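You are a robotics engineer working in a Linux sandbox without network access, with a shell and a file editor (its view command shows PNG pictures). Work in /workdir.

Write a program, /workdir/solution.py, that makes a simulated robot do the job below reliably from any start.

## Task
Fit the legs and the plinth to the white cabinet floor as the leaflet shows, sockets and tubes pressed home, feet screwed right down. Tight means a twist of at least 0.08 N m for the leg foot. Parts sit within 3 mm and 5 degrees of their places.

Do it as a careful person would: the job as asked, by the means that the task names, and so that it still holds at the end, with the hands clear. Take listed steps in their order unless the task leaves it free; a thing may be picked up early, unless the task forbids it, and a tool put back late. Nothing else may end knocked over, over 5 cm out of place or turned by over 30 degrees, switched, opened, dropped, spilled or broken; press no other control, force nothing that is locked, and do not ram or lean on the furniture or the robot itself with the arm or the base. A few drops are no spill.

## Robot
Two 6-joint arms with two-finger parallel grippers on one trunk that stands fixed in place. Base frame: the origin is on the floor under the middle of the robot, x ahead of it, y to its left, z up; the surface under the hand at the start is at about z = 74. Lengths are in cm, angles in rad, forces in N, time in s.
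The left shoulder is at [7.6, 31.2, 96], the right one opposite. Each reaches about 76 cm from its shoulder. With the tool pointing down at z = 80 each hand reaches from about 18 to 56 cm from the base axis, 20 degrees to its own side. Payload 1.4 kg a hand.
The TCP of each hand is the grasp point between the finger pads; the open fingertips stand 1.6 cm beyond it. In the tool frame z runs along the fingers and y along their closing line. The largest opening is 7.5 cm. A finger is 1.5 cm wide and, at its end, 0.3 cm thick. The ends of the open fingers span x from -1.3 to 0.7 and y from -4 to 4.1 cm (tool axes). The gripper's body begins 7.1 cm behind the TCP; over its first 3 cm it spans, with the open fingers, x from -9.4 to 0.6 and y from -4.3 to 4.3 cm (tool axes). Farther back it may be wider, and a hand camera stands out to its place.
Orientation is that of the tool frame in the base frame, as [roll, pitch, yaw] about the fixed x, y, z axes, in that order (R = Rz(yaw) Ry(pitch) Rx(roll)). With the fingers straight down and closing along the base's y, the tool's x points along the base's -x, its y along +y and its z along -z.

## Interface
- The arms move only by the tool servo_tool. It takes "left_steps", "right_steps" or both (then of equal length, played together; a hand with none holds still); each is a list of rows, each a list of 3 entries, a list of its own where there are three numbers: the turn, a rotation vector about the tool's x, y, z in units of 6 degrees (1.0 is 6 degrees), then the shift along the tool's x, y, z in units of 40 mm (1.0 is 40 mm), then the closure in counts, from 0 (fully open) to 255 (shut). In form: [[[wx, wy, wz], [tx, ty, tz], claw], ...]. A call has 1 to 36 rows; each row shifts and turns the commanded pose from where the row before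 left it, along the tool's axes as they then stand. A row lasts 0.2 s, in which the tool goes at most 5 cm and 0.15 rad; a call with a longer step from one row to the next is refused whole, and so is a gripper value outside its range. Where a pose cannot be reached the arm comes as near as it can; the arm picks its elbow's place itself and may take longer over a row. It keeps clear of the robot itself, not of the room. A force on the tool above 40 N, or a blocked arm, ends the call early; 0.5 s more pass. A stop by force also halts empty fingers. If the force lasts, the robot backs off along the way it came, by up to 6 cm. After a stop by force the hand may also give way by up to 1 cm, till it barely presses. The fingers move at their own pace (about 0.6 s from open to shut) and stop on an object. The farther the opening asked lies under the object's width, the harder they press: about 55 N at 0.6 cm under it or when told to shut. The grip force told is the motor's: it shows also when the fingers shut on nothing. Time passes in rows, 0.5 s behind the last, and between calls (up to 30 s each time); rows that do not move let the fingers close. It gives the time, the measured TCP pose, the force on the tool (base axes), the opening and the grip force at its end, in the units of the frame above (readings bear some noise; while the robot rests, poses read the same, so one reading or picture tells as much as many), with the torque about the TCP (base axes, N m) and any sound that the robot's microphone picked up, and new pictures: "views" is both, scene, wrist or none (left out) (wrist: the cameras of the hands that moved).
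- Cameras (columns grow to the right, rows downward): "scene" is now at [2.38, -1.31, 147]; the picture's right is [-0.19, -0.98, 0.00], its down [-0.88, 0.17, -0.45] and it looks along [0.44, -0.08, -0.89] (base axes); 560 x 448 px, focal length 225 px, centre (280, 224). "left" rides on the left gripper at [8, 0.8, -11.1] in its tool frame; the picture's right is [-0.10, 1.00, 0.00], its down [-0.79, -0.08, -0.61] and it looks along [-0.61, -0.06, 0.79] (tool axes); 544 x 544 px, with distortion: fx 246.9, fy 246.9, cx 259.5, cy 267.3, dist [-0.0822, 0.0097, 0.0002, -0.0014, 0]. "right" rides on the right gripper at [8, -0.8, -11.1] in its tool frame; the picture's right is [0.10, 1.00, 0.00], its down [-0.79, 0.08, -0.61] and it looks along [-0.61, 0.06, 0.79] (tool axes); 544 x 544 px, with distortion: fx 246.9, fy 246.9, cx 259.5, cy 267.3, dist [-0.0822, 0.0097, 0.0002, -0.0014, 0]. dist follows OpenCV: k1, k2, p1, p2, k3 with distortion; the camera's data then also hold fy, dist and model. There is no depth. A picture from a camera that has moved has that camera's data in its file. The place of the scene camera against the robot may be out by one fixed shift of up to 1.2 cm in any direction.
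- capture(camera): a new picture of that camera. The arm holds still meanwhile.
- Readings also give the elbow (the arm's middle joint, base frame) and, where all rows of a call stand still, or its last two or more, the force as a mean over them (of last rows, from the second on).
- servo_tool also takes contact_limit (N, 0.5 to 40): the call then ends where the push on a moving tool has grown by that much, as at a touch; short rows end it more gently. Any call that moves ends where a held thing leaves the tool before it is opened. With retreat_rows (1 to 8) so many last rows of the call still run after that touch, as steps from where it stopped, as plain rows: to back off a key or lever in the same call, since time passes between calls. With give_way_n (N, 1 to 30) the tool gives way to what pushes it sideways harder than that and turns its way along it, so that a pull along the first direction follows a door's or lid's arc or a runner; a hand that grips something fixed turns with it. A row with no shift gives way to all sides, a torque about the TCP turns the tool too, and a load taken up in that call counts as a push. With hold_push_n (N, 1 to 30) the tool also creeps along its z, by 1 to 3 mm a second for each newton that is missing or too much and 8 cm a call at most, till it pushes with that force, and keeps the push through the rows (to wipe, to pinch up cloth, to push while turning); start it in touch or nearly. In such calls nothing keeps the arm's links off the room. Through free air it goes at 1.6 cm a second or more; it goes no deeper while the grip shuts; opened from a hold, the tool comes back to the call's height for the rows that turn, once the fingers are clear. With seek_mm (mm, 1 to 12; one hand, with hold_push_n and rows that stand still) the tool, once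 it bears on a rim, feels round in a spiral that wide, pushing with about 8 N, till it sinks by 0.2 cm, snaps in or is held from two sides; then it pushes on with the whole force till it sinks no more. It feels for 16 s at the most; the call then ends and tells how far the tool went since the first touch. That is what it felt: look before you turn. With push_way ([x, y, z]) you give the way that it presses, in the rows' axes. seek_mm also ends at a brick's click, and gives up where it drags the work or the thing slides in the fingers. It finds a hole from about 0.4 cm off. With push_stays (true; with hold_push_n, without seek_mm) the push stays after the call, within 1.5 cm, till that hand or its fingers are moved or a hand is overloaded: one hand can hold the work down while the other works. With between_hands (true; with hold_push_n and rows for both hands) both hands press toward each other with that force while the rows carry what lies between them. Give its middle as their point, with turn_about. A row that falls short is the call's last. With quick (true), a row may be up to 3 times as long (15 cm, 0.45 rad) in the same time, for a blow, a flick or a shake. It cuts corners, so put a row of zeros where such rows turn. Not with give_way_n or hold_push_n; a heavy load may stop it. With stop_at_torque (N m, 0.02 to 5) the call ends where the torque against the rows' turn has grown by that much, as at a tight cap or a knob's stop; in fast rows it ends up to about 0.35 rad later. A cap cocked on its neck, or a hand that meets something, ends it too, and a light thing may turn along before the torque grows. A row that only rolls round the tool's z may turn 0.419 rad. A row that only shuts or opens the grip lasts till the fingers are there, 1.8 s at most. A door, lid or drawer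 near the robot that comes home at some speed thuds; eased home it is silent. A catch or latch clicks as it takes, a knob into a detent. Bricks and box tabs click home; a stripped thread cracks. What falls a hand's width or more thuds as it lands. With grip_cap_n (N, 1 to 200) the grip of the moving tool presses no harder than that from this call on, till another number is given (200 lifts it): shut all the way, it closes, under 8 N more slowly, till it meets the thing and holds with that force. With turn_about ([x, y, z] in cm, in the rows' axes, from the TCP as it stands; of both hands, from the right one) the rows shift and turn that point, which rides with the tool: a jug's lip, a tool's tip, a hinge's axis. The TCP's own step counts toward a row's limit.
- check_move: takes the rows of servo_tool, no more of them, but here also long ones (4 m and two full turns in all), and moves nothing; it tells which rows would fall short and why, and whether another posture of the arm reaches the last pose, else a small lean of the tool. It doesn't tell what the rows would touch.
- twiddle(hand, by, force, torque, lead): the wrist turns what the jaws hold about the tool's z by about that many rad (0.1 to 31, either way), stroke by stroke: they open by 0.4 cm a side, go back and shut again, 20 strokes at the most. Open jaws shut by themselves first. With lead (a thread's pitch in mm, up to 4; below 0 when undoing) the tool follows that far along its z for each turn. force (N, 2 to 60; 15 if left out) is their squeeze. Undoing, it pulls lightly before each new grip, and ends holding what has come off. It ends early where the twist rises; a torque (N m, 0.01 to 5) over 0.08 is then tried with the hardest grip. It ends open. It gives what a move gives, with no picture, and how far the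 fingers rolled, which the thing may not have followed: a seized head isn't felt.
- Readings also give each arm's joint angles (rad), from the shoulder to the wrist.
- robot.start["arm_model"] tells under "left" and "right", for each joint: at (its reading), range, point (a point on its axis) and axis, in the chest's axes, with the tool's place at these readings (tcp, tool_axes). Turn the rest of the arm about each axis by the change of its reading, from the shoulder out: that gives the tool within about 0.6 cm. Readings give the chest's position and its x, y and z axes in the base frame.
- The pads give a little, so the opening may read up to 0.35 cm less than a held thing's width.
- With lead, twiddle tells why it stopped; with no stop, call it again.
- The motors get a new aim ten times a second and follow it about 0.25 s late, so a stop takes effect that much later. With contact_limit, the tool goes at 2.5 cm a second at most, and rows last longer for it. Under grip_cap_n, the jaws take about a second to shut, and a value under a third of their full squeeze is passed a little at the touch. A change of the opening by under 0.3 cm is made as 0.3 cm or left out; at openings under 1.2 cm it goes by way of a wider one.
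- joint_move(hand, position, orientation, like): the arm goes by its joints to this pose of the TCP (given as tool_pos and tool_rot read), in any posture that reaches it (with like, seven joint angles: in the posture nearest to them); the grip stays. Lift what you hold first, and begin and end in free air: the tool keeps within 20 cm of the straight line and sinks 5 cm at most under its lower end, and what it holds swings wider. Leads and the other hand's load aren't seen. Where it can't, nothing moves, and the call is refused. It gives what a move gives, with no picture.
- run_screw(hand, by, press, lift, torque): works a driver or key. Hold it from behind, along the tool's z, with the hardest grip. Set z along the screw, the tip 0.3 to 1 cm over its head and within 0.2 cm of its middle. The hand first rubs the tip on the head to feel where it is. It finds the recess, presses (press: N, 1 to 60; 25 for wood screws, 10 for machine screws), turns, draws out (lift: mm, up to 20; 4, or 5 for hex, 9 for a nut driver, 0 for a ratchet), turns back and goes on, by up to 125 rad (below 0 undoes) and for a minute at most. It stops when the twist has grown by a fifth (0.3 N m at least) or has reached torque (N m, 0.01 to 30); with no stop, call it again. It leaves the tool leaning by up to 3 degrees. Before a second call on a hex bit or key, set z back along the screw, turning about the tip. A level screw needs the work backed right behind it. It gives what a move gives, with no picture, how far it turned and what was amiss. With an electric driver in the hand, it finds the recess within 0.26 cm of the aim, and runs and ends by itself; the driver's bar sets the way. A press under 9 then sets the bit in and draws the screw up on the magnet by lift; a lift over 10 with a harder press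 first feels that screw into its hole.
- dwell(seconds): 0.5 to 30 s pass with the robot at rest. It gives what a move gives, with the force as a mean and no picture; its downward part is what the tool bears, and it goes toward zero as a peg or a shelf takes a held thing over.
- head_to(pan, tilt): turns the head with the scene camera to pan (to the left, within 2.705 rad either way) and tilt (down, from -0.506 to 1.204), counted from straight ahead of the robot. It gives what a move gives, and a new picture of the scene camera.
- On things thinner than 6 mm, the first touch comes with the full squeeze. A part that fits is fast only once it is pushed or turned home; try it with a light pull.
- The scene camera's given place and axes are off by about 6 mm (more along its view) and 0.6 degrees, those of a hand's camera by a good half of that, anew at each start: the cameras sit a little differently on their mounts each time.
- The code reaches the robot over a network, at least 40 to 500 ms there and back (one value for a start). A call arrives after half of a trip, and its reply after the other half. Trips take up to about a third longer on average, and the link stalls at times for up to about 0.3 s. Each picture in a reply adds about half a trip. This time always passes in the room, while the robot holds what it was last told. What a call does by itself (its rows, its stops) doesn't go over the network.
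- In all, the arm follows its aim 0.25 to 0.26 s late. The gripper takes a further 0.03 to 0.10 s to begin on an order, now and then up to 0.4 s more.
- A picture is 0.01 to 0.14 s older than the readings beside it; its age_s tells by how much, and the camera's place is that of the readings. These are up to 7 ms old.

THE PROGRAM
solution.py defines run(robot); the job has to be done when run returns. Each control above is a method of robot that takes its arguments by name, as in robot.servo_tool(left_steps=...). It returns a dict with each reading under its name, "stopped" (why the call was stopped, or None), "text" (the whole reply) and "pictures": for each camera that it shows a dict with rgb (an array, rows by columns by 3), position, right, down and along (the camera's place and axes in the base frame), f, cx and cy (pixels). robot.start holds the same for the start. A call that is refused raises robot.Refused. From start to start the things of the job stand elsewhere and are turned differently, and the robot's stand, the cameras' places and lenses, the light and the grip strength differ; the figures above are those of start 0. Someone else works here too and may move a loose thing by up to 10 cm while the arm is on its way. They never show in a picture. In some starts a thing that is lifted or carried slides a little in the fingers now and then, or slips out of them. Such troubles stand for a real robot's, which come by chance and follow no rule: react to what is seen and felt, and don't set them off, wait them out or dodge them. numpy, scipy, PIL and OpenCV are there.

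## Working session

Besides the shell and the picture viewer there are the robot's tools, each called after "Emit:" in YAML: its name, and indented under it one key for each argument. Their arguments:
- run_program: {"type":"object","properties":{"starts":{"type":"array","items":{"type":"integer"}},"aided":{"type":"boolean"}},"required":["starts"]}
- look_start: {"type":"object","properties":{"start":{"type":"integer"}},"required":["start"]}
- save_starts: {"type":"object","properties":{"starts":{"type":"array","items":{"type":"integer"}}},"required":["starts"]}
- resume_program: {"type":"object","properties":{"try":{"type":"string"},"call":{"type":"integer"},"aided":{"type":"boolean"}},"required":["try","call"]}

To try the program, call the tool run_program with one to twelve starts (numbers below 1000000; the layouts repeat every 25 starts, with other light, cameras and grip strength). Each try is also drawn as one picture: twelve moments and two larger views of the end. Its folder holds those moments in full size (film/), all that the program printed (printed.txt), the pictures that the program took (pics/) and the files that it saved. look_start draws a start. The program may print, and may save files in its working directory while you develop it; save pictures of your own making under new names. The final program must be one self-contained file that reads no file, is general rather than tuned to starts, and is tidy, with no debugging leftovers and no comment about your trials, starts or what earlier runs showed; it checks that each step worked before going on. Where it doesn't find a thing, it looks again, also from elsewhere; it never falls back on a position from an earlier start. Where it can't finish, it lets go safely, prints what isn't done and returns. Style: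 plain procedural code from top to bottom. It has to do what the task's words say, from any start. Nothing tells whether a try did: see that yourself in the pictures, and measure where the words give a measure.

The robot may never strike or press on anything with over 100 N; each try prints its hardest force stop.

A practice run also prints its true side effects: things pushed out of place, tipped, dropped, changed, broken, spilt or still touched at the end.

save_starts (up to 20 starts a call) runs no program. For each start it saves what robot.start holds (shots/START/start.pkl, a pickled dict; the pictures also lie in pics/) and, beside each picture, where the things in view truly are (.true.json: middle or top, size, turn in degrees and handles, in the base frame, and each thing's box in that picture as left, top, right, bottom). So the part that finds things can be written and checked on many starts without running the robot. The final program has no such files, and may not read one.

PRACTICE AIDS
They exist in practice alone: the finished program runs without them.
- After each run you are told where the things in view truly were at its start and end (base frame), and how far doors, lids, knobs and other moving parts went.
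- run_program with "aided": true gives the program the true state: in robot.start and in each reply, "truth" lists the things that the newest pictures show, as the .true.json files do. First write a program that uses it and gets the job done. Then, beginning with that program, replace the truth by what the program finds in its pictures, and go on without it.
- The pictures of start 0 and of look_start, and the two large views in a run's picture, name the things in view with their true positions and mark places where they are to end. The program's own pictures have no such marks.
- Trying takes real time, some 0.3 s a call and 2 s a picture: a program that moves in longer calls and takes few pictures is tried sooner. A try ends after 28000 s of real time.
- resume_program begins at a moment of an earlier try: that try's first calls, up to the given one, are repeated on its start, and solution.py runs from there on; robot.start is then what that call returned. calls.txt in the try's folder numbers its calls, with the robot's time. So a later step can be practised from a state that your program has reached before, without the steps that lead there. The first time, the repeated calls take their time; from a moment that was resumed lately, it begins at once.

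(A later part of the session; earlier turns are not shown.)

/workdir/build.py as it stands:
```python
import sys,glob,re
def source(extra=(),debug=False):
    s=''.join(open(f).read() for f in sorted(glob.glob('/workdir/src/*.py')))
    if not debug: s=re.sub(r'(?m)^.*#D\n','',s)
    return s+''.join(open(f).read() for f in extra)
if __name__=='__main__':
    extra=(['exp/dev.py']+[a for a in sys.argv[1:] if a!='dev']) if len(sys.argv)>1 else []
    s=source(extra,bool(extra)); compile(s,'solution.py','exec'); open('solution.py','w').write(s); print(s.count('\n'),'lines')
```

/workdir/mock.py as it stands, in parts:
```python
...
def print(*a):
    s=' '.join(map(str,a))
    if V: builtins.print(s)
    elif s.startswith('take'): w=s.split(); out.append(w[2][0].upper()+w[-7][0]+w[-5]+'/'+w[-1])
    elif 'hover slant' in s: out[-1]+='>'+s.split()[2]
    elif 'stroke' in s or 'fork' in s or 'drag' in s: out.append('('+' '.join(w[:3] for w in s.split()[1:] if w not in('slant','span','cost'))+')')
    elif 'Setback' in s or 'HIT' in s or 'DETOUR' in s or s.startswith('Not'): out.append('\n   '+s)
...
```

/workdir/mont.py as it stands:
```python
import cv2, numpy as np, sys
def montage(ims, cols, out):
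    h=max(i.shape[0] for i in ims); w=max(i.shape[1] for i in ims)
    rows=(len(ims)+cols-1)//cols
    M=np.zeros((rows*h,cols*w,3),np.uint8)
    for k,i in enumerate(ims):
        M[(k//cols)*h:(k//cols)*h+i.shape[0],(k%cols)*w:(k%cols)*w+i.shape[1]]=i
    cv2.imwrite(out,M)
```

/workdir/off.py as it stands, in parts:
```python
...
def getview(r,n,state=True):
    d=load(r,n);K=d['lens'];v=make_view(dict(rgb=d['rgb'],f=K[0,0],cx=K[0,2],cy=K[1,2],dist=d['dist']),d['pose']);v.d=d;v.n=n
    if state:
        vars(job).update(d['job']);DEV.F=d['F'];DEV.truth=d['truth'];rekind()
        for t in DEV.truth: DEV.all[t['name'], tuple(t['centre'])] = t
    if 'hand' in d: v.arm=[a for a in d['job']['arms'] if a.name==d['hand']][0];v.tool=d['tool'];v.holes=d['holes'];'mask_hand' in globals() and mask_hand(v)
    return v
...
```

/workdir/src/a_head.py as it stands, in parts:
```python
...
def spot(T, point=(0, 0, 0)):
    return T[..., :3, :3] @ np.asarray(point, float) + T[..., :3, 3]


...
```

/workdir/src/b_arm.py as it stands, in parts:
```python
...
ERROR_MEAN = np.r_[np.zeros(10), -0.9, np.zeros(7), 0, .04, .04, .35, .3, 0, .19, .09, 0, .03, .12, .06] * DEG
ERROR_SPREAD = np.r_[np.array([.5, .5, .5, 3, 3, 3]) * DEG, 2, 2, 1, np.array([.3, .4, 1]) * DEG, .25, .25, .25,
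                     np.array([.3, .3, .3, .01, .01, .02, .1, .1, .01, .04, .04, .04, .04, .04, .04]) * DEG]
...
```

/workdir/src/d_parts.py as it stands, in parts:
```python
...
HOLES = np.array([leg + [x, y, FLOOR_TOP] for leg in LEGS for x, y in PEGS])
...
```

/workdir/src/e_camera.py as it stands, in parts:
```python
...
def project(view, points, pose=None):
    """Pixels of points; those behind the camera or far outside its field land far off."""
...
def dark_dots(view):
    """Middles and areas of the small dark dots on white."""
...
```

```bash
cd /workdir && cat src/e_camera.py exp/dev.py
```

```text
# ---------------------------------------------------------------- cameras

def make_view(picture, pose):
    lens = np.array([[picture["f"], 0, picture["cx"]],
                     [0, picture.get("fy", picture["f"]), picture["cy"]], [0, 0, 1]])
    rgb = np.asarray(picture["rgb"], np.float32)
    free = np.zeros(rgb.shape[:2], np.float32)
    free[3:-3, 3:-3] = 1
    return Record(rgb=rgb, smooth=cv2.GaussianBlur(rgb, (0, 0), 0.6), free=free, pose=pose, arm=None,
                           lens=lens, dist=np.asarray(picture.get("dist", np.zeros(5)), float))


def project(view, points, pose=None):
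    """Pixels of points; those behind the camera or far outside its field land far off."""
    pose = view.pose if pose is None else pose
    local = (points - spot(pose)) @ pose[:3, :3]
    x, y = np.moveaxis(np.clip(local[..., :2] / np.maximum(local[..., 2:], 1e-3), -3, 3), -1, 0)
    k1, k2, p1, p2, k3 = view.dist
    r2 = x * x + y * y
    radial = 1 + r2 * (k1 + r2 * (k2 + r2 * k3))
    bent = np.stack([x * radial + 2 * p1 * x * y + p2 * (r2 + 2 * x * x),
                     y * radial + 2 * p2 * x * y + p1 * (r2 + 2 * y * y)], -1)
    return bent * np.diag(view.lens)[:2] + view.lens[:2, 2]


def rays(view, pixels):
    flat = cv2.undistortPointsIter(np.array(pixels, float).reshape(-1, 1, 2), view.lens, view.dist,
                                   None, None, (cv2.TERM_CRITERIA_COUNT, 20, 0))[:, 0]
    return unit(np.c_[flat, np.ones(len(flat))]) @ view.pose[:3, :3].T


def sample(image, pixels):
    """Values of an image at pixels given as (rows, columns, 2); zero outside it."""
    return cv2.remap(image, np.ascontiguousarray(pixels, np.float32), None, cv2.INTER_LINEAR)


def plane_grid(xs, ys, z):
    return np.stack(np.broadcast_arrays(xs[:, None], ys[None], z), -1)


def warmth(rgb):
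    """High on wood, about zero on white, grey and black, whatever the shade."""
    return (rgb[..., 0] - rgb[..., 2]) / (rgb[..., 0] + rgb[..., 2] + 10)


def find_floor(view):
    """The pose of the cabinet floor in the base frame: a white board with wood all round."""
    cell = 0.25
    grid = plane_grid(np.arange(10, 95, cell), np.arange(-60, 60, cell), TABLE_HEIGHT + FLOOR_TOP)
    top = sample(view.rgb, project(view, grid))
    white = np.log(top[..., 2] + 10) - 3 * warmth(top)
    around = plane_grid(np.arange(-80, 81) * cell, np.arange(-80, 81) * cell, 0)
    best = (0.35, None)
    for yaw in np.arange(-20, 20.1, 0.5) * DEG:
        outside = (abs(apply(turn(Z, -yaw), around))[..., :2] - FLOOR_HALF).max(-1)
        pattern = (np.clip(-outside / 0.3, -1, 1) * (abs(outside) < 2.5)).astype(np.float32)
        band = (abs(outside) < 2.5).astype(np.float32)
        pattern -= band * pattern.sum() / band.sum()
        match = cv2.matchTemplate(white, pattern / (band.sum() / 2), cv2.TM_CCORR)
        _, score, _, (j, i) = cv2.minMaxLoc(match)
        if score > best[0]:
            best = (score, shift(grid[i + 80, j + 80] - FLOOR_TOP * Z) @ turn(Z, yaw))
    return best[1]


def dark_dots(view):
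    """Middles and areas of the small dark dots on white."""
    smooth = cv2.GaussianBlur(view.rgb, (0, 0), 0.8)
    grey = smooth.mean(2)
    ground = cv2.morphologyEx(grey, cv2.MORPH_CLOSE, np.ones((31, 31)))
    shade = grey / (ground + 1)
    count, labels, stats, _ = cv2.connectedComponentsWithStats((shade < 0.7).astype(np.uint8))
    dots = []
    for label in range(1, count):
        x, y, w, h, area = stats[label]
        if not 6 <= area <= 900 or area < 0.45 * w * h or min(x, y) < 4 or max(x + w, y + h) > len(grey) - 4:
            continue
        box = np.s_[y - 4:y + h + 4, x - 4:x + w + 4]
        dot = cv2.dilate((labels[box] == label).astype(np.uint8), np.ones((3, 3)))
        ring = cv2.dilate(dot, np.ones((5, 5))) > cv2.dilate(dot, np.ones((3, 3)))
        level = np.median(grey[box][ring])
        if level < 60 or grey[box][ring].min() < 0.82 * level or warmth(smooth[box][ring].mean(0)) > 0.13:
            continue
        weight = np.clip((0.9 - grey[box] / level) / 0.35, 0, 1) * dot
        rows, columns = np.mgrid[box]
        if weight.sum() > 3:
            dots.append([np.average(columns, weights=weight), np.average(rows, weights=weight), area])
    return np.array(dots).reshape(-1, 3)


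def match_holes(view, slack):
    """Pair dots with the floor's holes; the camera may point off by slack."""
    dots = dark_dots(view)
    if len(dots) < 2:
        return dots[:0, :2], HOLES[:0]
    seen = rays(view, dots[:, :2])
    far = norm(HOLES - spot(view.pose), axis=1)
    expected = unit(HOLES - spot(view.pose))
    sides = [project(view, HOLES + HOLE_RADIUS * d) - project(view, HOLES) for d in (X, Y)]
    areas = np.pi * abs(sides[0][:, 0] * sides[1][:, 1] - sides[0][:, 1] * sides[1][:, 0])
    alike = abs(np.log((dots[:, 2:] + 8) / (1.15 * areas + 8))) < 0.4 + 2 * slack
    i, j = np.nonzero(alike & (norm(seen[:, None] - expected, axis=2) < slack))
    if not len(i):
        return dots[:0, :2], HOLES[:0]
    rolls = np.linspace(-0.5, 0.5, 7)[:, None] * slack
    turns = (turn(expected[j], rolls) @ turn(np.cross(seen[i], expected[j]))).reshape(-1, 4, 4)
    misses = norm(apply(turns, seen)[:, :, None] - expected, axis=3) * far + 99 * ~alike
    reach = min(0.3 + 8 * slack, 1.8)
    misses = misses[np.maximum(0, 1 - misses.min(1) / reach).sum(1).argmax()]
    found = misses.min(0) < reach
    return dots[misses.argmin(0)[found], :2], HOLES[found]


def step_by_holes(view, doubt):
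    """The step that brings a view onto the holes it shows, and the doubt that is left."""
    slack = 0.02 + 2 * np.sqrt(np.trace(doubt[3:, 3:]) + np.trace(doubt[:3, :3]) / 400)
    pixels, holes = match_holes(view, slack)
    while len(holes) >= (9 if slack > 0.15 else 2):
        step = np.zeros(6)
        for _ in range(4):
            miss, slope = jacobian(
                lambda s: (project(view, holes, nudged(view.pose, s)) - pixels).ravel() / 0.3, step)
            known = slope.T @ slope + inv(doubt)
            step -= np.linalg.solve(known, slope.T @ miss + inv(doubt) @ step)
        miss = norm(miss.reshape(-1, 2), axis=1)
        if miss.max() < 2.2 and step @ inv(doubt) @ step < 10 * len(holes):
            view.holes = len(holes)
            return step, inv(known)
        keep = miss < miss.max()
        pixels, holes = pixels[keep], holes[keep]
    return np.zeros(6), doubt


def step_by_edges(view, doubt):
    """The step that brings a view onto the edges of the floor and of its fitted parts."""
    fitted = [thing for thing in job.things if thing.seat is not None and thing.kind in (SOCKET, TUBE)]
    edges = np.vstack([seen_edges(view, FLOOR_FACE, np.eye(4))]
                      + [seen_edges(view, thing.kind, thing.pose, [thing]) for thing in fitted])
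    edges[:, 6] *= np.minimum(10 / norm(edges[:, :3] - spot(view.pose), axis=1), 0.6)
    steps = 1.5 * np.linalg.cholesky(doubt).T
    amounts, view.share, known = align(view, edges, spot(view.pose), steps)
    if view.share < 0.5:
        return np.zeros(6), doubt
    return -amounts @ steps, steps.T @ inv(known + 1.25 * np.eye(6)) @ steps


def calibrate(arm, view):
    """Refine this view's pose, and the arm's errors, on what it shows of the cabinet floor."""
    _, rates = jacobian(lambda e: step_to(view.pose, camera_pose(arm, e)), arm.errors)
    arm.doubt = arm.doubt + np.diag(ERROR_DRIFT ** 2)
    doubt = rates @ arm.doubt @ rates.T + np.diag(np.r_[np.full(3, 0.05), np.full(3, 0.12 * DEG)] ** 2)
    told, view.holes, view.share = view.pose, 0, 0.0
    step, left = step_by_holes(view, doubt)
    view.pose = nudged(told, step)
    if np.trace(left[3:, 3:]) < DEG ** 2:
        step, left = step_by_edges(view, left)
        view.pose = nudged(view.pose, step)
    step = step_to(told, view.pose)
    view.chi = step @ inv(doubt) @ step  #D
    if step @ inv(doubt) @ step < 60:
        gain = arm.doubt @ rates.T @ inv(doubt)
        arm.errors = arm.errors + gain @ step
        arm.doubt = arm.doubt - gain @ (doubt - left) @ gain.T
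        arm.q = true_angles(arm, arm.errors)


def mask_hand(view):
    """Mark the pixels that the fingers and their rails cover."""
    finger = np.array([[0.7, 0, 1.7], [-0.9, 0, 1.7], [-4.5, 0, -2.2], [-7.5, 0, -5], [0.7, 0.3, 1.7],
                       [0.7, 2.4, -5], [0.7, 2.4, -7], [0.7, 0, -7]]) + Y * view.arm.opening / 2
    rails = np.array([[x, y, z] for x, z in [(-9.4, -4), (0.7, -5.8), (0.7, -12)] for y in (-5, 5)])
    for solid in (finger, finger * [1, -1, 1], rails):
        corners = cv2.convexHull(np.rint(project(view, apply(view.tool, solid))).astype(np.int32))
        cv2.fillConvexPoly(view.free, corners, 0)
        cv2.polylines(view.free, [corners], True, 0, 5)


def hand_view(arm):
    """The picture that came with the last move, or else a new one."""
    if arm.name not in arm.reply["pictures"] or arm.reply is job.robot.start:
        send(arm, [arm.command], picture=True)
    view = make_view(arm.reply["pictures"].pop(arm.name), camera_pose(arm, arm.errors))
    view.arm, view.tool = arm, tool_pose(arm)
    mask_hand(view)
    if arm.load:
        arm.load.pose = load_pose(arm)
    calibrate(arm, view)
    view.tool = view.pose @ inv(nudged(arm.mount, arm.errors[12:18]))
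    return view



# ======== dev harness
import pickle, time, os, sys, types
sys.modules['rec'] = types.ModuleType('rec'); sys.modules['rec'].Record = Record; Record.__module__ = 'rec'
np.set_printoptions(precision=2, suppress=True, linewidth=200)
DEV = SimpleNamespace(all={}, stats=[], n=0, tag='', truth=[], F=None, clock=0, calls=0, pics=False, limit=1100, setbacks=0, most=9)
class Spy:
    def __init__(s, r):
        s.r = r; s.start = r.start; s.Refused = r.Refused; s.note(r.start)
    def note(s, out):
        if 'clock' in out: DEV.clock = out['clock']
        if out.get('truth') is not None:
            DEV.truth = out['truth']
            for t in DEV.truth: DEV.all[t['name'], tuple(t['centre'])] = t
            for t in DEV.truth:
                if DEV.F is None and t['name'] == 'plinth board': DEV.F = np.array([t['centre'][0] + .5, t['centre'][1] + 41.6, 74])
    def __getattr__(s, k):
        f = getattr(s.r, k)
        def g(**kw):
            DEV.calls += 1
            if DEV.calls > DEV.limit or DEV.setbacks > DEV.most: raise RuntimeError('dev limit')
            out = f(**kw); s.note(out)
            for key in out:
                if 'sound' in key or 'heard' in key: out[key] in ('snap',None) or print(f'      {key}: {out[key]}')
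            return out
        return g
def truth(name):
    return [(np.array(t['centre']) - DEV.F, t['yaw'], t['tilt']) for t in DEV.truth if name in t['name']]
def near_truth(name, p):
    L = truth(name)
    return min(L, key=lambda t: norm(t[0] - p)) if L else None
class Light(pickle.Pickler):
    def reducer_override(s, o):
        if isinstance(o, Record) and hasattr(o, 'edges') and o.name != 'table': return Record, (), dict(name=o.name)
        return NotImplemented
def dump(view):
    d = dict(rgb=view.rgb.astype(np.uint8), pose=view.pose, lens=view.lens, dist=view.dist, tag=DEV.tag, truth=DEV.truth, F=DEV.F, call=DEV.calls)
    if view.arm: d.update(hand=view.arm.name, tool=view.tool, opening=view.arm.opening, holes=view.holes)
    d['job'] = {k: v for k, v in vars(job).items() if k != 'robot'}
    keep = [a.reply for a in job.arms]
    for a in job.arms: a.reply = {k: v for k, v in a.reply.items() if k != 'pictures'}
    for a in job.arms:
        if hasattr(a, 'sample_view'): a.sample_view.free = a.sample_view.free.astype(np.uint8)
    Light(open(f'v{DEV.n:03d}.pkl', 'wb')).dump(d); view.n = DEV.n; DEV.n += 1
    for a, r in zip(job.arms, keep): a.reply = r
_hand_view = hand_view
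def hand_view(arm):
    v = _hand_view(arm); dump(v); return v
import builtins
_log = []
def print(*a):
    DEV.setbacks += str(a[0]).startswith('Setback') if a else 0
    if not _log: _log.append(open('log.txt', 'w'))
    builtins.print(f'{DEV.calls:4d} {DEV.clock:4.0f}', *a, file=_log[0], flush=True)
def restore(robot, run, n):
    import glob
    d = pickle.load(open(sorted(glob.glob(f'/workdir/runs/{run}*'))[-1] + f'/v{n:03d}.pkl', 'rb'))
    DEV.F = d['F']; DEV.calls = d['call']; DEV.n = n + 1
    vars(job).update(d['job']); job.robot = Spy(robot)
    return rekind()
def rekind():
    kinds = {k.name: k for k in globals().values() if isinstance(k, SimpleNamespace) and hasattr(k, 'edges')}
    for t in job.things + job.bench + [a.load for a in job.arms if a.load]: t.kind = kinds.get(t.kind.name, t.kind)
    return job.arms
KINDS = {k.name: k for k in (SOCKET, TUBE, CLIP, FOOT, PLINTH)}
def true_thing(t, F):
    k = KINDS[t['name']]; c = np.array(t['centre']) - F; yaw = t['yaw']; tilt = t['tilt']
    if k is TUBE and tilt > 45: yaw += 180
    if k is CLIP: yaw += 90
    if k is PLINTH: yaw += 90
    return make_thing(k, shift(c) @ turn(Z, yaw * DEG) @ turn(Y, (tilt if tilt > 8 else 0) * DEG) @ shift(-k.middle))
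def true_bench(F):
    return [make_thing(k, np.eye(4)) for k in (make_kind('table',[box((-22,48),(-65,65),(-3,0))],gap=4), FLOOR, STOPS)] + [make_thing(TRUNK, shift(-F)),make_thing(BLOCK,shift([-8,-28.5,0])),make_thing(RACK,shift([-.5,-41.15,0])@turn(Z,-90*DEG))]
def true_goals(kind, leg):
    if kind is PLINTH: return shift([8.6, 0, kind.home])[None]
    return shift(LEGS[leg] + kind.home * Z) @ turn(Z, np.arange(kind.symmetry) * 2 * np.pi / kind.symmetry)
def mmdeg(d): return '[%s | %s]' % (' '.join('%.1f' % x for x in d[:3] * 10), ' '.join('%.1f' % x for x in d[3:] / DEG))
def versus(kind, P):
    c = spot(P, kind.middle); t = near_truth(kind.name, c) if DEV.F is not None else None
    return '' if t is None else '<%s y%.0f t%.0f/%.0f>' % (' '.join('%.1f' % x for x in (c - t[0]) * 10), t[1], t[2], lean(P) / DEG)
def guess_note(found, peak, best, others, strict):
    c = spot(best.pose, best.kind.middle)
    if not DEV.all: return
    t = min(DEV.all.values(), key=lambda t: norm(t['centre'] - DEV.F - c)); d = c - t['centre'] + DEV.F
    good = t['name'] == best.kind.name and norm(d) < 1 and (abs(lean(best.pose) / DEG - t['tilt']) < 20 or best.kind is TUBE)
    DEV.stats.append((good, best.kind.name, best.merit, best.edges, best.area, others[0].merit))
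    if good != found and (found or not strict): print('   guess BAD', found, c.round(), t['name'], t['tilt'], d.round(1), 'pk%.2f' % peak, ' | '.join('%s%.0f %.0f/%.0f e%.0f' % (g.kind.name.split()[1], lean(g.pose) / DEG, g.merit, g.area, g.edges) for g in [best] + others[:2]))
def true_mouth(P):
    c = spot(P, TUBE.middle); L = [t for t in DEV.all.values() if t['name'] == 'leg tube']
    if not L: return 0
    t = min(L, key=lambda t: norm(t['centre'] - DEV.F - c))
    return np.sign(true_thing(t, DEV.F).pose[:3, 2] @ P[:3, 2])
def mouth_note(view, pose):
    u, f, d = view.uneven; del view.uneven
    open('mouth.txt', 'a').write('%d %.3f %.2f %.0f %d %.0f %.0f\n' % (true_mouth(pose) * np.sign(f), u, abs(f), d, getattr(view, 'n', -1), *spot(pose, TUBE.middle)[:2]))
def survey_note():
    print('SURVEY v%d' % (DEV.n - 1), [len(loose(k)) for k in SMALL_PARTS + [PLINTH]], 'mouth', np.array([t.mouth * (true_mouth(t.pose) or 1) for t in loose(TUBE)]), [(b.kind.name[:3], *spot(b.pose)[:2].round().tolist()) for b in job.bench[4:]], job.bench[0].kind.low[:2])
_tr = []
def trace(arm, rows):
    if not _tr: _tr.append(open('trace.pk', 'wb'))
    r = arm.reply
    pickle.dump(dict(call=DEV.calls, t=DEV.clock, hand=arm.name, commands=np.array([q for _, _, q in rows]), claw=arm.claw, motor=arm.motor, q=arm.q, effort=arm.effort, lag=arm.lag, tool=tool_pose(arm), opening=arm.opening, text=r['text'], force=r[arm.name + '_force'], moment=r[arm.name + '_moment'], grip=r[arm.name + '_grip_force'], truth=r.get('truth'), by=[f.name for f in __import__('traceback').extract_stack()[-7:-2]]), _tr[0]); _tr[0].flush()
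def plinth_note(plinth, pose):
    print('    bear', spot(pose), mmdeg(step_to(pose, plinth.pose)), [a.opening for a in job.arms], [a.reply[a.name + '_force'][1] for a in job.arms])
def route_note(arm, goal, detour, best, opening):
    if len(detour) > 2:
        th = job.things + job.bench; s = ''
        if best[1] is not None:
            g = arm_gaps(arm, best[1], opening, th, bool(arm.load)); p = spot(tool_pose(arm, best[1]))
            w = np.minimum(*(g[:, [e]] + 0.2 * norm(p - p[e], axis=1) for e in (0, -1))); d = g - np.minimum(w - .2, 2); i, j = np.unravel_index(d.argmin(), d.shape)
            s = '%s gap %.1f at %d/%d' % (th[i].kind.name, g[i, j], j, len(p))
        print('  DETOUR', arm.name, '%.1f' % best[0], s, spot(tool_pose(arm)).round(), spot(tool_pose(arm, goal)).round(), arm.q.round(1), goal.round(1))
def stop_note(reply, count):
    print('    STOP', count, ' '.join(l for l in reply['text'].split('\n') if 'stopped' in l or 'reach' in l).replace('; the commanded pose is now the measured one', '').replace('approached as far as the arm can', '')[:130])
_run = run
def run(robot):
    try: _run(robot)
    except Exception: print(__import__('traceback').format_exc()[-1500:])
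```

```bash
cd /workdir && cat off.py | head -70; cat show.py; cat exp/e22.py; ls runs/027_start7 | head -20; cat cal.py
```

```text
import build,pickle,json,time,sys,glob
from show import load,rundir,img,montage
import builtins
exec(build.source(['exp/dev.py'],True));print=builtins.print
job.bench=[];np.set_printoptions(precision=2,suppress=True,linewidth=200)
def getview(r,n,state=True):
    d=load(r,n);K=d['lens'];v=make_view(dict(rgb=d['rgb'],f=K[0,0],cx=K[0,2],cy=K[1,2],dist=d['dist']),d['pose']);v.d=d;v.n=n
    if state:
        vars(job).update(d['job']);DEV.F=d['F'];DEV.truth=d['truth'];rekind()
        for t in DEV.truth: DEV.all[t['name'], tuple(t['centre'])] = t
    if 'hand' in d: v.arm=[a for a in d['job']['arms'] if a.name==d['hand']][0];v.tool=d['tool'];v.holes=d['holes'];'mask_hand' in globals() and mask_hand(v)
    return v
def zoom(v,c,half=3.5,N=400,gamma=.7):
    o=spot(v.pose);z=unit(np.array(c,float)-o);x=unit(np.cross(z,Z+1e-3*X));y=np.cross(z,x)
    w=SimpleNamespace(pose=frame(x,y,z,o),dist=np.zeros(5));f=N/2/half*norm(c-o);w.lens=np.array([[f,0,N/2],[0,f,N/2],[0,0,1]])
    g=(np.arange(N)-N/2)/f;P=o+10*(z+g[None,:,None]*x+g[:,None,None]*y)
    im=cv2.remap(v.rgb,project(v,P).astype(np.float32),None,cv2.INTER_CUBIC);lo,hi=np.percentile(im,[.5,99.9])
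    w.im=np.ascontiguousarray((np.clip((im-lo*.9)/(hi-lo*.9),0,1)**gamma*255).astype(np.uint8)[:,:,::-1]);return w
def dots(w,P,col=(0,0,255)):
    for u in project(w,np.array(P,float).reshape(-1,3)): cv2.circle(w.im,tuple((np.clip(u,-1e4,1e4)*16).astype(int).tolist()),12,col,-1,cv2.LINE_AA,4)
def ortho(v,z,x0,x1,y0,y1,ppc,grid=5):
    xs=np.arange(x1,x0,-1/ppc);ys=np.arange(y1,y0,-1/ppc)
    im=sample(v.rgb,project(v,plane_grid(xs,ys,z)));im=np.ascontiguousarray(((im/255).clip(0,1)**.75*255).astype(np.uint8)[:,:,::-1])
    for x in np.arange(np.ceil(x0/grid)*grid,x1,grid):
        cv2.putText(im,'%g'%x,(0,int((x1-x)*ppc)+4),0,.35,(255,0,0))
        for y in np.arange(np.ceil(y0/grid)*grid,y1,grid): cv2.circle(im,(int(round((y1-y)*ppc)),int(round((x1-x)*ppc))),1,(0,0,255),-1)
    for y in np.arange(np.ceil(y0/grid)*grid,y1,grid): cv2.putText(im,'%g'%y,(int((y1-y)*ppc)-10,10),0,.35,(255,0,0))
    return im

def draw(w,kind,T,col=(0,0,255)): dots(w,apply(T,outline(kind,spot(inv(T),spot(w.pose)))[:,:3]),col)

def gettrace(r):
    f=open(rundir(r)+'/trace.pk','rb');L=[]
    while True:
        try: L.append(SimpleNamespace(**pickle.load(f)))
        except EOFError: return L

def alltraces(pat):
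    for d in sorted(glob.glob(f'/workdir/runs/{pat}/trace.pk')):
        f=open(d,'rb');T=[]
        while True:
            try: T.append(SimpleNamespace(**pickle.load(f)))
            except Exception: break
        yield d.split('/')[-2],T

def desync(t):
    J=joint_rates(t.motor); tau=-(np.array(t.force)@J[:3]/100+np.array(t.moment)@J[3:])
    return t.commands[-1]-t.motor-tau/STIFFNESS
import pickle,sys,cv2,glob,numpy as np
from mont import montage
import types
if 'rec' not in sys.modules:
    sys.modules['rec']=types.ModuleType('rec');sys.modules['rec'].Record=type('Record',(types.SimpleNamespace,),{})
def rundir(r): return (glob.glob(f'/workdir/runs/{r}') or sorted(glob.glob(f'/workdir/runs/{r}*')))[-1]
def load(r,n): return pickle.load(open(f'{rundir(r)}/v{n:03d}.pkl','rb'))
def img(r,n,crop=True):
    d=load(r,n);im=d['rgb'][:,:,::-1]
    if 'hand' in d: im=im[::-1,::-1][140 if crop else 0:]
    im=im.copy();cv2.putText(im,f"{n} {d['tag']}",(5,16),0,.5,(0,0,255));return im
if __name__=='__main__':
    montage([img(sys.argv[1],int(n)) for n in sys.argv[2:]],3,'v/a.png')
def work():
    DEV.limit = 230; DEV.most = 6
    def out(t): return min(norm((middle(t) - spot(a.shoulder))[:2]) for a in job.arms)
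    for kind in (TUBE, CLIP):
        done = []
        for _ in range(12):
            far = [t for t in loose(kind) if out(t) > 62 and all(norm(middle(t) - d) > 2 for d in done)]
            if not far: break
            t = min(far, key=out)
            try:
                plan = plan_carry(t, seats(kind, 1))
                print('far', kind.name, middle(t).round(), 'r%.1f' % out(t), 'cost %.0f' % plan.cost)
                if plan.cost < TOUCH_COST:
                    if take(plan):
                        set_aside(plan.arm)
                    continue
                plan = plan_drag(t)
                if np.isinf(plan.cost): done.append(middle(t)); print('no drag')
                else: drag_nearer(plan)
            except Setback as why:
                print('Setback', why)
                try:
                    free_hands(); survey([], middle(t), 14)
                except Setback as why: print('Setback', why)
calls.txt
film
film.png
log.txt
pics
printed.txt
solution.py
trace.pk
v000.pkl
v001.pkl
v002.pkl
v003.pkl
v004.pkl
v005.pkl
v006.pkl
v007.pkl
v008.pkl
v009.pkl
v010.pkl
v011.pkl
from off import *
def replay(r,verbose=True):
    state={};out=[]
    N=len(glob.glob(rundir(r)+'/v*.pkl'))
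    for n in range(1,N):
        v=getview(r,n)
        if not v.arm: continue
        arm=v.arm
        arm.errors,arm.doubt=state.get(arm.name,(ERROR_MEAN.copy(),np.diag(ERROR_SPREAD**2)))
        arm.q=true_angles(arm,arm.errors);old=v.tool;v.pose=camera_pose(arm,arm.errors);t0=tool_pose(arm)
        if arm.load: arm.load.pose=load_pose(arm)
        t=time.time();calibrate(arm,v);t=time.time()-t
        v.tool=v.pose@inv(nudged(arm.mount,arm.errors[12:18]))
        state[arm.name]=(arm.errors,arm.doubt)
        if verbose and (v.share>0 or v.holes): print(n,arm.name[0],spot(t0).round(),'h',v.holes,'s%.2f chi%.0f'%(v.share,v.chi),mmdeg(step_to(t0,v.tool)),'res',mmdeg(step_to(tool_pose(arm),v.tool))[:-15],arm.load.kind.name if arm.load else '')
        yield v
if __name__=='__main__':
    for r in sys.argv[1:]:
        for v in replay(r): pass
```

```bash
cd /workdir && cat src/g_find.py
```

```text
# ---------------------------------------------------------------- finding things
# Pictures are laid out on one map at the height of the cabinet floor. A thing is where its
# silhouettes from all these points of view cover its colour best.

CELL = 0.2
MAP = plane_grid(np.arange(-40, 48, CELL), np.arange(-80, 80, CELL), FLOOR_TOP).astype(np.float32)


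def cells(view, points):
    """Column and row of the map in which points appear."""
    eye = spot(view.pose)
    flat = eye + (points - eye) * (eye[2] - FLOOR_TOP) / np.maximum(eye[2] - points[..., 2:], 1.0)
    return ((flat - MAP[0, 0])[..., 1::-1] / CELL).astype(np.float32)


def silhouette(view, shape, pose, corner=(0, 0), size=MAP.shape[1::-1]):
    mask = np.zeros(size[::-1], np.uint8)
    for prism in shape:
        outer = cv2.convexHull(cells(view, apply(pose, rims(prism))).reshape(-1, 2))
        cv2.fillConvexPoly(mask, np.int32((outer - corner) * 16), 1, shift=4)
        if prism[7]:
            area, gap = cv2.intersectConvexConvex(*cells(view, apply(pose, rims(prism, bore=True))))
            if area > 1:
                cv2.fillConvexPoly(mask, np.int32((gap - corner) * 16), 0, shift=4)
    return mask


def widened(mask, by):
    cross = np.ones((2 * int(abs(by) / CELL) + 1,) * 2, np.uint8)
    return (cv2.dilate if by > 0 else cv2.erode)(mask.astype(np.uint8), cross) > 0


def chart(view):
    """Lay a picture out on the map: how light, warm and red each cell is, and its weight.

    Grey is what lies between the picture's darkest shades and the cabinet floor's white.
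    """
    pixels = project(view, MAP)
    colours = sample(view.smooth, pixels)
    light = colours.mean(2) + 1
    steep = unit(spot(view.pose) - MAP)[..., 2]
    view.weight = np.float32((sample(view.free, pixels) > 0.99) * np.clip(1.6 * steep - 0.6, 0, 1))
    view.board = silhouette(view, FLOOR.shape, np.eye(4))
    board = widened(view.board, -2) & (view.weight > 0.2)
    camera = view.arm.name if view.arm else "scene"
    if board.sum() * CELL ** 2 > 60:
        job.whites[camera] = np.percentile(colours[board], 70, axis=0)
    white = job.whites.get(camera, np.full(3, 180.0))
    shades = view.smooth[::4, ::4].reshape(-1, 3)
    black = np.median(shades[shades.sum(1).argsort()[len(shades) // 20:len(shades) // 7]], 0)
    grey = black + np.multiply.outer(light - black.mean(), (white - black) / (white - black).mean())
    tint = np.float32((colours - grey) / light[..., None])
    view.light = np.float32(light / white.mean())
    view.warm, view.red = tint[..., 0] - tint[..., 2], tint[..., 0] - tint[..., 1]
    return view


def agreed(views, signs):
    """The mean, over the views that see a cell, of their signs for and against."""
    return sum(signs) / (sum(view.weight * (sign != 0) for view, sign in zip(views, signs)) + 0.2)


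def edge_maps(view, row, column, half=80):
    """How surely an edge runs through each cell near one, for each of eight directions."""
    fine = (np.arange(-2 * half, 2 * half) - 0.5) * CELL / 2
    colours = sample(view.smooth, project(view, MAP[row, column] + plane_grid(fine, fine, 0)))
    pixel = norm(MAP[row, column] - spot(view.pose)) / view.lens[0, 0] / (CELL / 2)
    colours = cv2.GaussianBlur(colours, (0, 0), 0.8)
    maps = np.zeros((8, len(MAP) + 2 * half, len(MAP[0]) + 2 * half), np.float32)
    down, right = np.gradient(colours, axis=(0, 1))
    across = np.arctan2(2 * np.sum(down * right, 2), np.sum(right ** 2 - down ** 2, 2)) / 2
    change = (right * np.cos(across)[..., None] + down * np.sin(across)[..., None]) * max(pixel, 1)
    size, strength = norm(change, axis=2), contrast(change, colours)
    grid, step = np.indices(size.shape)[::-1].transpose(1, 2, 0), np.dstack([np.cos(across), np.sin(across)])
    strength *= (size >= sample(size, grid + step)) & (size >= sample(size, grid - step))
    for k in range(8):
        aligned = cv2.dilate(np.float32(strength * np.sin(across - k * np.pi / 8) ** 10), np.ones((3, 3)))
        maps[k, row:row + 2 * half, column:column + 2 * half] = cv2.resize(
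            cv2.GaussianBlur(aligned, (0, 0), 1.0), None, fx=0.5, fy=0.5, interpolation=cv2.INTER_AREA)
    return maps[:, half:-half, half:-half]


def best_match(views, signs, kind, poses, reach, edges=()):
    """Shift each pose by up to reach; give the one whose silhouettes and edges fit best."""
    best, steps = Record(merit=-np.inf), int(reach / CELL)
    limits, window = (steps, np.array(MAP.shape[1::-1]) - steps - 1), (2 * steps + 1,) * 2
    for pose in poses:
        filled, traced = np.zeros((2, *window), np.float32)
        area = 0
        for view, sign in zip(views, signs):
            extent = cells(view, apply(pose, kind.edges[::3, :3]))
            low, high = np.clip([extent.min(0) - 2, extent.max(0) + 3], *limits).astype(int)
            patch = sign[low[1] - steps:high[1] + steps, low[0] - steps:high[0] + steps]
            if (high > low).all() and patch.any():
                mask = silhouette(view, kind.shape, pose, low, high - low) * np.float32(CELL ** 2)
                filled += cv2.matchTemplate(patch, mask, cv2.TM_CCORR)
                area += np.sum(mask * abs(patch[steps:-steps, steps:-steps]))
        for view, (maps, weight) in zip(views, edges):
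            lines = outline(kind, spot(inv(pose), spot(view.pose)))
            at = cells(view, apply(pose, lines[:, :3]))
            way = cells(view, apply(pose, lines[:, :3] + kind.gap * lines[:, 3:])) - at
            column, row = np.clip(np.rint(at), *limits).astype(int).T
            lengths = np.minimum(norm(way, axis=1) * CELL, kind.gap) * weight[row, column]
            ways = np.rint(np.arctan2(way[:, 1], way[:, 0]) * 8 / np.pi).astype(int) % 8
            found = sliding_window_view(maps, window, (1, 2))[ways, row - steps, column - steps]
            traced += np.tensordot(lengths, found, 1) - 0.25 * lengths.sum()
        _, merit, _, (column, row) = cv2.minMaxLoc(filled + 4 * traced)
        if merit > best.merit:
            best = Record(kind=kind, merit=merit, edges=4 * traced[row, column], area=area,
                          pose=shift(np.array([row - steps, column - steps, 0]) * CELL) @ pose)
    return best


def spun(kind, pose, degrees):
    """A pose turned about the upright through the thing's middle."""
    centre = shift(spot(pose, kind.middle))
    return centre @ turn(Z, np.asarray(degrees) * DEG) @ inv(centre) @ pose


def find_large(views, kind, colour, yaws):
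    """The pose of a large upright thing whose colour stands out, or None."""
    signs = [np.clip(colour(view), -1, 1) * view.weight * job.table_top for view in views]
    count, _, stats, middles = cv2.connectedComponentsWithStats(np.uint8(widened(agreed(views, signs) > 0.3, -0.4)))
    if count < 2:
        return None
    column, row = middles[1 + stats[1:, 4].argmax()].astype(int)
    useful = np.argsort([-np.maximum(sign, 0).sum() for sign in signs])[:5]
    views, signs = [views[k] for k in useful], [signs[k] for k in useful]
    pose = shift((MAP[row, column] - kind.middle) * [1, 1, 0])
    for turns, reach in [(yaws, 12), (range(-12, 13, 4), 5), (range(-3, 4), 1)]:
        best = best_match(views, signs, kind, spun(kind, pose, turns), reach)
        pose = best.pose
    return pose if best.merit > 0.3 * best.area else None


def find_table(view):
    """The table ends at the first long straight edge before and beside the cabinet floor."""
    eye = spot(view.pose)
    looks = cv2.GaussianBlur(np.dstack([np.log(view.light), 2 * view.warm]), (0, 0), 2)
    xs, ys = MAP[:, 0, 0], MAP[0, :, 1]
    across, along = looks[:, abs(ys) < 56], looks[abs(xs - 14) < 34].swapaxes(0, 1)
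    ends = []
    for axis, side, line, strip in [(0, -1, xs, across), (1, -1, ys, along), (1, 1, ys, along)]:
        line = side * (eye[axis] + (line - eye[axis]) * eye[2] / (eye[2] - FLOOR_TOP))
        change = np.percentile(norm(np.gradient(strip, axis=0), axis=2), 30 - 15 * axis, axis=1)
        change *= line > FLOOR_HALF[axis] + 3
        ends.append(side * line[change >= 0.5 * change.max()].min())
    return make_kind("table", [box((ends[0], xs[-1]), ends[1:], (-3, 0))], gap=4)


def find_bench(views):
    """Find the table and what stays on it; the first view is the scene camera's."""
    table = find_table(views[0])
    job.bench = [make_thing(kind, np.eye(4)) for kind in (table, FLOOR, STOPS)] + [make_thing(TRUNK, job.base)]
    job.table_top = distance(table.shape, MAP * [1, 1, 0]) <= 0
    behind = np.float32(MAP[..., 0] > FLOOR_HALF[0] + 2)
    for kind, colour, yaws in [
            (BLOCK, lambda view: (view.red - 0.33 * view.warm - 0.045) / 0.02, range(0, 90, 15)),
            (LEAFLET, lambda view: np.minimum(0.13 - view.warm, view.light - 0.5) / 0.07 * behind, (-15, 0, 15))]:
        pose = find_large(views, kind, colour, yaws)
        if pose is not None:
            job.bench.append(make_thing(kind, pose))


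def find_plinth(views):
    """The green board is found by its colour, and its front by the dark slots."""
    pose = find_large(views, PLINTH, lambda view: (-0.04 - view.red) / 0.04, range(0, 180, 15))
    if pose is None:
        return None
    slots = np.array([[-0.7, y + dy, z] for y in (-10.5, 10.5) for dy in (-1, 0, 1) for z in (3.7, 4.5)])
    poses, darkness = [pose, pose @ shift(1.6 * X) @ turn(Z, np.pi)], [0, 0]
    for view in views:
        side = int(spot(inv(pose), spot(view.pose))[0] > 0.8)
        facing = -unit(spot(inv(poses[side]), spot(view.pose)))[0]
        darkness[side] += facing * darker(view, apply(poses[side], slots), apply(poses[side], slots + [0.7, 0, 3.5]))
    return poses[np.argmax(darkness)]


def part_signs(view, ignore=()):
    """For each cell: above zero where a small part shows, below where none does."""
    board = widened(view.board, 0.5)
    around = [cv2.morphologyEx(view.light * mask, cv2.MORPH_CLOSE, np.ones((45, 45))) for mask in (board, ~board)]
    dark = np.log(np.where(board, *around) / view.light)
    sign = np.clip((0.075 + 0.2 * dark - view.warm) / 0.07, -1, 1)
    sign[board] = np.minimum(sign, np.clip((dark - 0.2) / 0.12, -1, 1))[board]
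    known = np.zeros(sign.shape, bool)
    for thing in job.bench[3:] + job.things:
        mask = silhouette(view, thing.kind.shape, thing.pose)
        if thing.kind is BLOCK:
            sign[(mask > 0) & (sign < 0)] *= 0.3
        elif thing not in ignore:
            known |= widened(mask, 0.3 + 0.02 * thing.kind.size)
    view.unexplained = np.sqrt(view.weight) * ~known
    beyond = silhouette(view, job.bench[0].kind.shape, np.eye(4)) == 0
    return np.float32(np.where(known | beyond, np.minimum(sign, 0), sign) * view.weight)


def levels_near(place):
    """The heights at which a part near this place may rest."""
    levels = set()
    for point in place * [1, 1, 0] + 0.5 * Z + 1.5 * np.array([X, -X, Y, -Y]):
        under = [item.kind for item in job.bench if item.kind in (FLOOR, BLOCK)
                 and (abs(spot(inv(item.pose), point)) < abs(item.kind.edges[:, :3]).max(0)).all()]
        levels |= {0} if not under else {FLOOR_TOP} if under[0] is FLOOR else {3.0, 0.8}
    return levels


def mouth_sign(view, pose):
    """Above zero if a tube's mouth is at the end where this pose has it: a closed end shades off evenly."""
    eye = spot(inv(pose), spot(view.pose))
    end = TUBE.height * Z * (eye[2] > TUBE.middle[2])
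    facing = unit(eye - end)[2] * (not 0 < eye[2] < TUBE.height)
    pixel = norm(eye - end) / view.lens[0, 0] / max(abs(facing), 0.01)
    grid = plane_grid(*[np.linspace(-1.4, 1.4, 29)] * 2, 0)
    face, radii = apply(pose, end + grid), norm(grid, axis=2)
    inner, rim = radii < 1.25 - 2 * pixel, abs(radii - 1.28) < 0.05
    if pixel > 0.25 or not in_sight(view, face[inner] + 0.5 * np.sign(facing) * pose[:3, 2]).all():
        return 0.0
    light = np.log(1 + sample(cv2.GaussianBlur(view.rgb.mean(2), (0, 0), 1.0), project(view, face)))
    light -= (grid + Z) @ np.linalg.lstsq(grid[inner] + Z, light[inner], rcond=None)[0]
    uneven = np.ptp(np.percentile(light[inner], [8, 92])) + 0.4 * (np.median(light[rim]) - light[radii < 0.7].mean())
    view.uneven = (uneven, facing, 100 * pixel)  #D
    return np.sign(facing) * np.clip((uneven - 0.115) / 0.05, -1.3, 2) * min(0.12 / pixel, 1.2) ** 2


def judge_mouth(thing, views):
    """Weigh which end of a tube is open; turn its pose end for end, and tell so, if need be."""
    for view in views:
        pose, share = fit(view, TUBE, thing.pose, spread([0.15, 0.15, 0], [0, 0, 2]), [thing])
        thing.mouth += mouth_sign(view, pose) * (share > 0.45)
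        if share > 0.45 and hasattr(view, 'uneven'): mouth_note(view, pose)  #D
    wrong = thing.mouth < 0
    if wrong:
        thing.pose, thing.mouth = thing.pose @ END_FOR_END, -thing.mouth
    return wrong


def upside_down(thing, views):
    """Whether a thing is a tube that a look from near by shows with its mouth down."""
    thing.mouth = min(thing.mouth, 0.5)
    return thing.kind is TUBE and judge_mouth(thing, views)


def guess_part(views, signs, row, column):
    """The small parts that may explain a spot on the map, the likeliest first."""
    place = MAP[row, column]
    worth = [abs(sign[row - 20:row + 20, column - 20:column + 20]).sum() / norm(spot(view.pose) - place)
             for view, sign in zip(views, signs)]
    useful = np.argsort(worth)[::-1][:4]
    views, signs = [views[k] for k in useful], [np.minimum(signs[k], 0.4 * signs[k]) for k in useful]
    edges = [(edge_maps(view, row, column), view.unexplained) for view in views]
    guesses = []
    for usual in (True, False):
        for level, kind in product(levels_near(place), SMALL_PARTS):
            for lie in kind.lies[:kind.rests] if usual else kind.lies[kind.rests:]:
                if level != 0.8 or (kind is FOOT and lie == (0, 0)):
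                    guess = best_match(views, signs, kind, shift([*place[:2], level]) @ resting(kind, lie, 24), 3.6, edges)
                    guess = best_match(views, signs, kind, spun(kind, guess.pose, range(-12, 13, 4)), 0.6, edges)
                    depth = -gaps_to(job.bench + job.things, apply(guess.pose, kind.edges[None, :, :3]), 0).min()
                    guess.merit -= 8 * (not usual) + 30 * max(depth - 0.4, 0)
                    guesses.append(guess)
        guesses.sort(key=lambda guess: -guess.merit)
        if guesses[0].edges > 12 * len(views) and guesses[0].merit > 1.4 * guesses[1].merit:
            break
    return guesses


def find_parts(views, region, strict=False):
    """Add the small parts that these views show in a region of the map; give the doubtful places."""
    signs = [part_signs(view) for view in views]
    untried = np.float32(widened(job.table_top, 1) & region)
    doubtful = []
    for _ in range(30):
        likely = cv2.GaussianBlur(np.maximum(agreed(views, signs), 0), (0, 0), 1.2 / CELL) * untried
        _, peak, _, (column, row) = cv2.minMaxLoc(likely)
        if peak < 0.2:
            break
        cv2.circle(untried, (column, row), int(3.5 / CELL), 0, -1)
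        best, *others = guess_part(views, signs, row, column)
        rival = next((other.merit for other in others if not best.kind is other.kind is TUBE), 0)
        lead = min(best.merit, best.edges + 8) - 0.5 * best.area
        found = (lead > 25 and best.merit > rival + 15) or (lead > 9 and missing(best.kind) and not strict)
        guess_note(found, peak, best, others, strict)  #D
        if found:
            job.things.append(make_thing(best.kind, best.pose))
            for view, sign in zip(views, signs):
                mask = widened(silhouette(view, best.kind.shape, best.pose), 0.5)
                sign[mask & (sign > 0)], view.unexplained[mask] = -0.01, 0
        elif lead > 0:
            doubtful.append(spot(best.pose, best.kind.middle))
        if all(kind.count == sum(thing.kind is kind for thing in job.things) for kind in SMALL_PARTS):
            return []
    return doubtful
```

```bash
cd /workdir && cat > /tmp/q.py <<'EOF'
exec(open('off.py').read())
for n in range(1,20):
    v=getview('027_start7',n)
    if v.arm:
        a=v.arm
        print(n,a.name,spot(v.tool).round(),'holes',v.holes,'dots',len(dark_dots(v)),(a.errors[:12]).round(2))
EOF
python3 /tmp/q.py; python3 show.py 027_start7 0 1 2 3 4 5
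```

```text
1 left [-2.  3. 24.] holes 0 dots 32 [ 0.    0.    0.    0.    0.    0.    0.    0.    0.    0.   -0.02  0.  ]
2 left [-5.  0. 17.] holes 11 dots 27 [ 0.    0.    0.   -0.03 -0.02 -0.07 -1.62  0.62 -0.98  0.   -0.01  0.  ]
3 left [-5. -1. 17.] holes 2 dots 13 [ 0.   -0.   -0.   -0.04 -0.04 -0.05 -2.78 -1.   -0.93 -0.   -0.02  0.02]
4 left [-4.  6. 13.] holes 0 dots 25 [ 0.   -0.   -0.   -0.04 -0.04 -0.05 -2.78 -1.   -0.93 -0.   -0.02  0.02]
5 left [-3.  0. 15.] holes 0 dots 27 [ 0.   -0.   -0.   -0.04 -0.04 -0.05 -2.78 -1.   -0.93 -0.   -0.02  0.02]
6 right [-2. -4. 21.] holes 14 dots 30 [-0.   -0.   -0.   -0.03  0.    0.02 -0.23 -0.16 -0.29  0.   -0.02 -0.  ]
7 right [-4. -0. 16.] holes 12 dots 23 [ 0.    0.   -0.   -0.03 -0.01  0.02 -0.11 -0.48 -0.24  0.   -0.02  0.  ]
8 right [-4.  0. 16.] holes 7 dots 21 [-0.    0.   -0.   -0.04 -0.01  0.02 -0.19 -0.37 -0.17  0.   -0.02 -0.  ]
9 right [-4. -6. 14.] holes 11 dots 33 [-0.    0.   -0.   -0.04 -0.01  0.02 -0.26 -0.4   0.01  0.   -0.01 -0.  ]
10 right [-13. -44.  20.] holes 3 dots 12 [-0.    0.   -0.   -0.03 -0.01  0.02 -0.25 -0.12 -0.22 -0.   -0.02 -0.01]
11 right [-19. -37.  24.] holes 0 dots 10 [-0.   -0.   -0.   -0.03 -0.01  0.02 -0.15 -0.2  -0.35  0.   -0.02 -0.  ]
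12 right [  2. -45.  20.] holes 3 dots 10 [-0.    0.   -0.   -0.03 -0.01  0.02 -0.19 -0.18 -0.34  0.   -0.02 -0.  ]
13 right [ -0. -34.  18.] holes 4 dots 12 [-0.    0.   -0.   -0.03 -0.01  0.02 -0.24 -0.16 -0.36  0.   -0.02 -0.  ]
14 left [-6. 52. 25.] holes 0 dots 12 [ 0.   -0.01 -0.   -0.04 -0.04 -0.05 -2.39 -1.17 -1.5   0.01 -0.02  0.02]
15 left [ 1. 42. 24.] holes 0 dots 12 [ 0.   -0.01 -0.   -0.04 -0.04 -0.06 -2.34 -0.98 -1.23  0.01 -0.02  0.02]
16 left [ 8. 31. 17.] holes 3 dots 13 [ 0.   -0.02 -0.01 -0.01 -0.04 -0.07 -1.74 -0.53 -1.61  0.02 -0.03  0.01]
17 right [ -2. -48.  14.] holes 0 dots 4 [-0.    0.   -0.   -0.03 -0.01  0.02 -0.24 -0.16 -0.36  0.   -0.02 -0.  ]
18 left [-3. 42.  9.] holes 0 dots 3 [ 0.   -0.02 -0.01 -0.01 -0.04 -0.07 -1.74 -0.53 -1.61  0.02 -0.03  0.01]
19 left [10. 26. 11.] holes 0 dots 10 [ 0.   -0.02 -0.01 -0.01 -0.04 -0.07 -1.74 -0.53 -1.61  0.02 -0.03  0.01]
```

```bash
cd /workdir; cat > /tmp/q.py <<'EOF'
exec(open('off.py').read())
ims=[]
for n in range(1,7):
    v=getview('027_start7',n)
    im=np.ascontiguousarray(v.rgb.astype(np.uint8)[:,:,::-1])
    for d in dark_dots(v): cv2.circle(im,(int(d[0]),int(d[1])),8,(0,200,0),1)
    for p in project(v,HOLES): cv2.circle(im,(int(p[0]),int(p[1])),3,(0,0,255),-1)
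    c=project(v,np.array([[x*13,y*15,1.8] for x,y in [(1,1),(1,-1),(-1,-1),(-1,1)]]))
    cv2.polylines(im,[c.astype(np.int32)],True,(255,0,0),1)
    ims.append(im)
montage(ims,3,'v/a.png')
print(HOLES.round(1)); print(ERROR_SPREAD, ERROR_MEAN)
EOF
python3 /tmp/q.py; grep -n "HOLES" src/*.py | head; grep -n "ERROR_" src/b_arm.py
```

```text
[[  3.1 -12.6   1.8]
 [  3.1  -8.4   1.8]
 [  7.3 -12.6   1.8]
 [  7.3  -8.4   1.8]
 [  3.1   8.4   1.8]
 [  3.1  12.6   1.8]
 [  7.3   8.4   1.8]
 [  7.3  12.6   1.8]
 [-10.6 -12.6   1.8]
 [-10.6  -8.4   1.8]
 [ -6.4 -12.6   1.8]
 [ -6.4  -8.4   1.8]
 [-10.6   8.4   1.8]
 [-10.6  12.6   1.8]
 [ -6.4   8.4   1.8]
 [ -6.4  12.6   1.8]]
[0.01 0.01 0.01 0.05 0.05 0.05 2.   2.   1.   0.01 0.01 0.02 0.25 0.25 0.25 0.01 0.01 0.01 0.   0.   0.   0.   0.   0.   0.   0.   0.   0.   0.   0.  ] [ 0.    0.    0.    0.    0.    0.    0.    0.    0.    0.   -0.02  0.    0.    0.    0.    0.    0.    0.    0.    0.    0.    0.01  0.01  0.    0.    0.    0.    0.    0.    0.  ]
src/d_parts.py:107:HOLES = np.array([leg + [x, y, FLOOR_TOP] for leg in LEGS for x, y in PEGS])
src/e_camera.py:95:        return dots[:0, :2], HOLES[:0]
src/e_camera.py:97:    far = norm(HOLES - spot(view.pose), axis=1)
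src/e_camera.py:98:    expected = unit(HOLES - spot(view.pose))
src/e_camera.py:99:    sides = [project(view, HOLES + HOLE_RADIUS * d) - project(view, HOLES) for d in (X, Y)]
src/e_camera.py:104:        return dots[:0, :2], HOLES[:0]
src/e_camera.py:111:    return dots[misses.argmin(0)[found], :2], HOLES[found]
21:ERROR_MEAN = np.r_[np.zeros(10), -0.9, np.zeros(7), 0, .04, .04, .35, .3, 0, .19, .09, 0, .03, .12, .06] * DEG
22:ERROR_SPREAD = np.r_[np.array([.5, .5, .5, 3, 3, 3]) * DEG, 2, 2, 1, np.array([.3, .4, 1]) * DEG, .25, .25, .25,
24:ERROR_DRIFT = np.r_[np.zeros(6), 0.02, 0.02, 0.005, np.zeros(21)]
131:        errors=ERROR_MEAN.copy(), doubt=np.diag(ERROR_SPREAD ** 2), lag=np.zeros((2, 6)),
```

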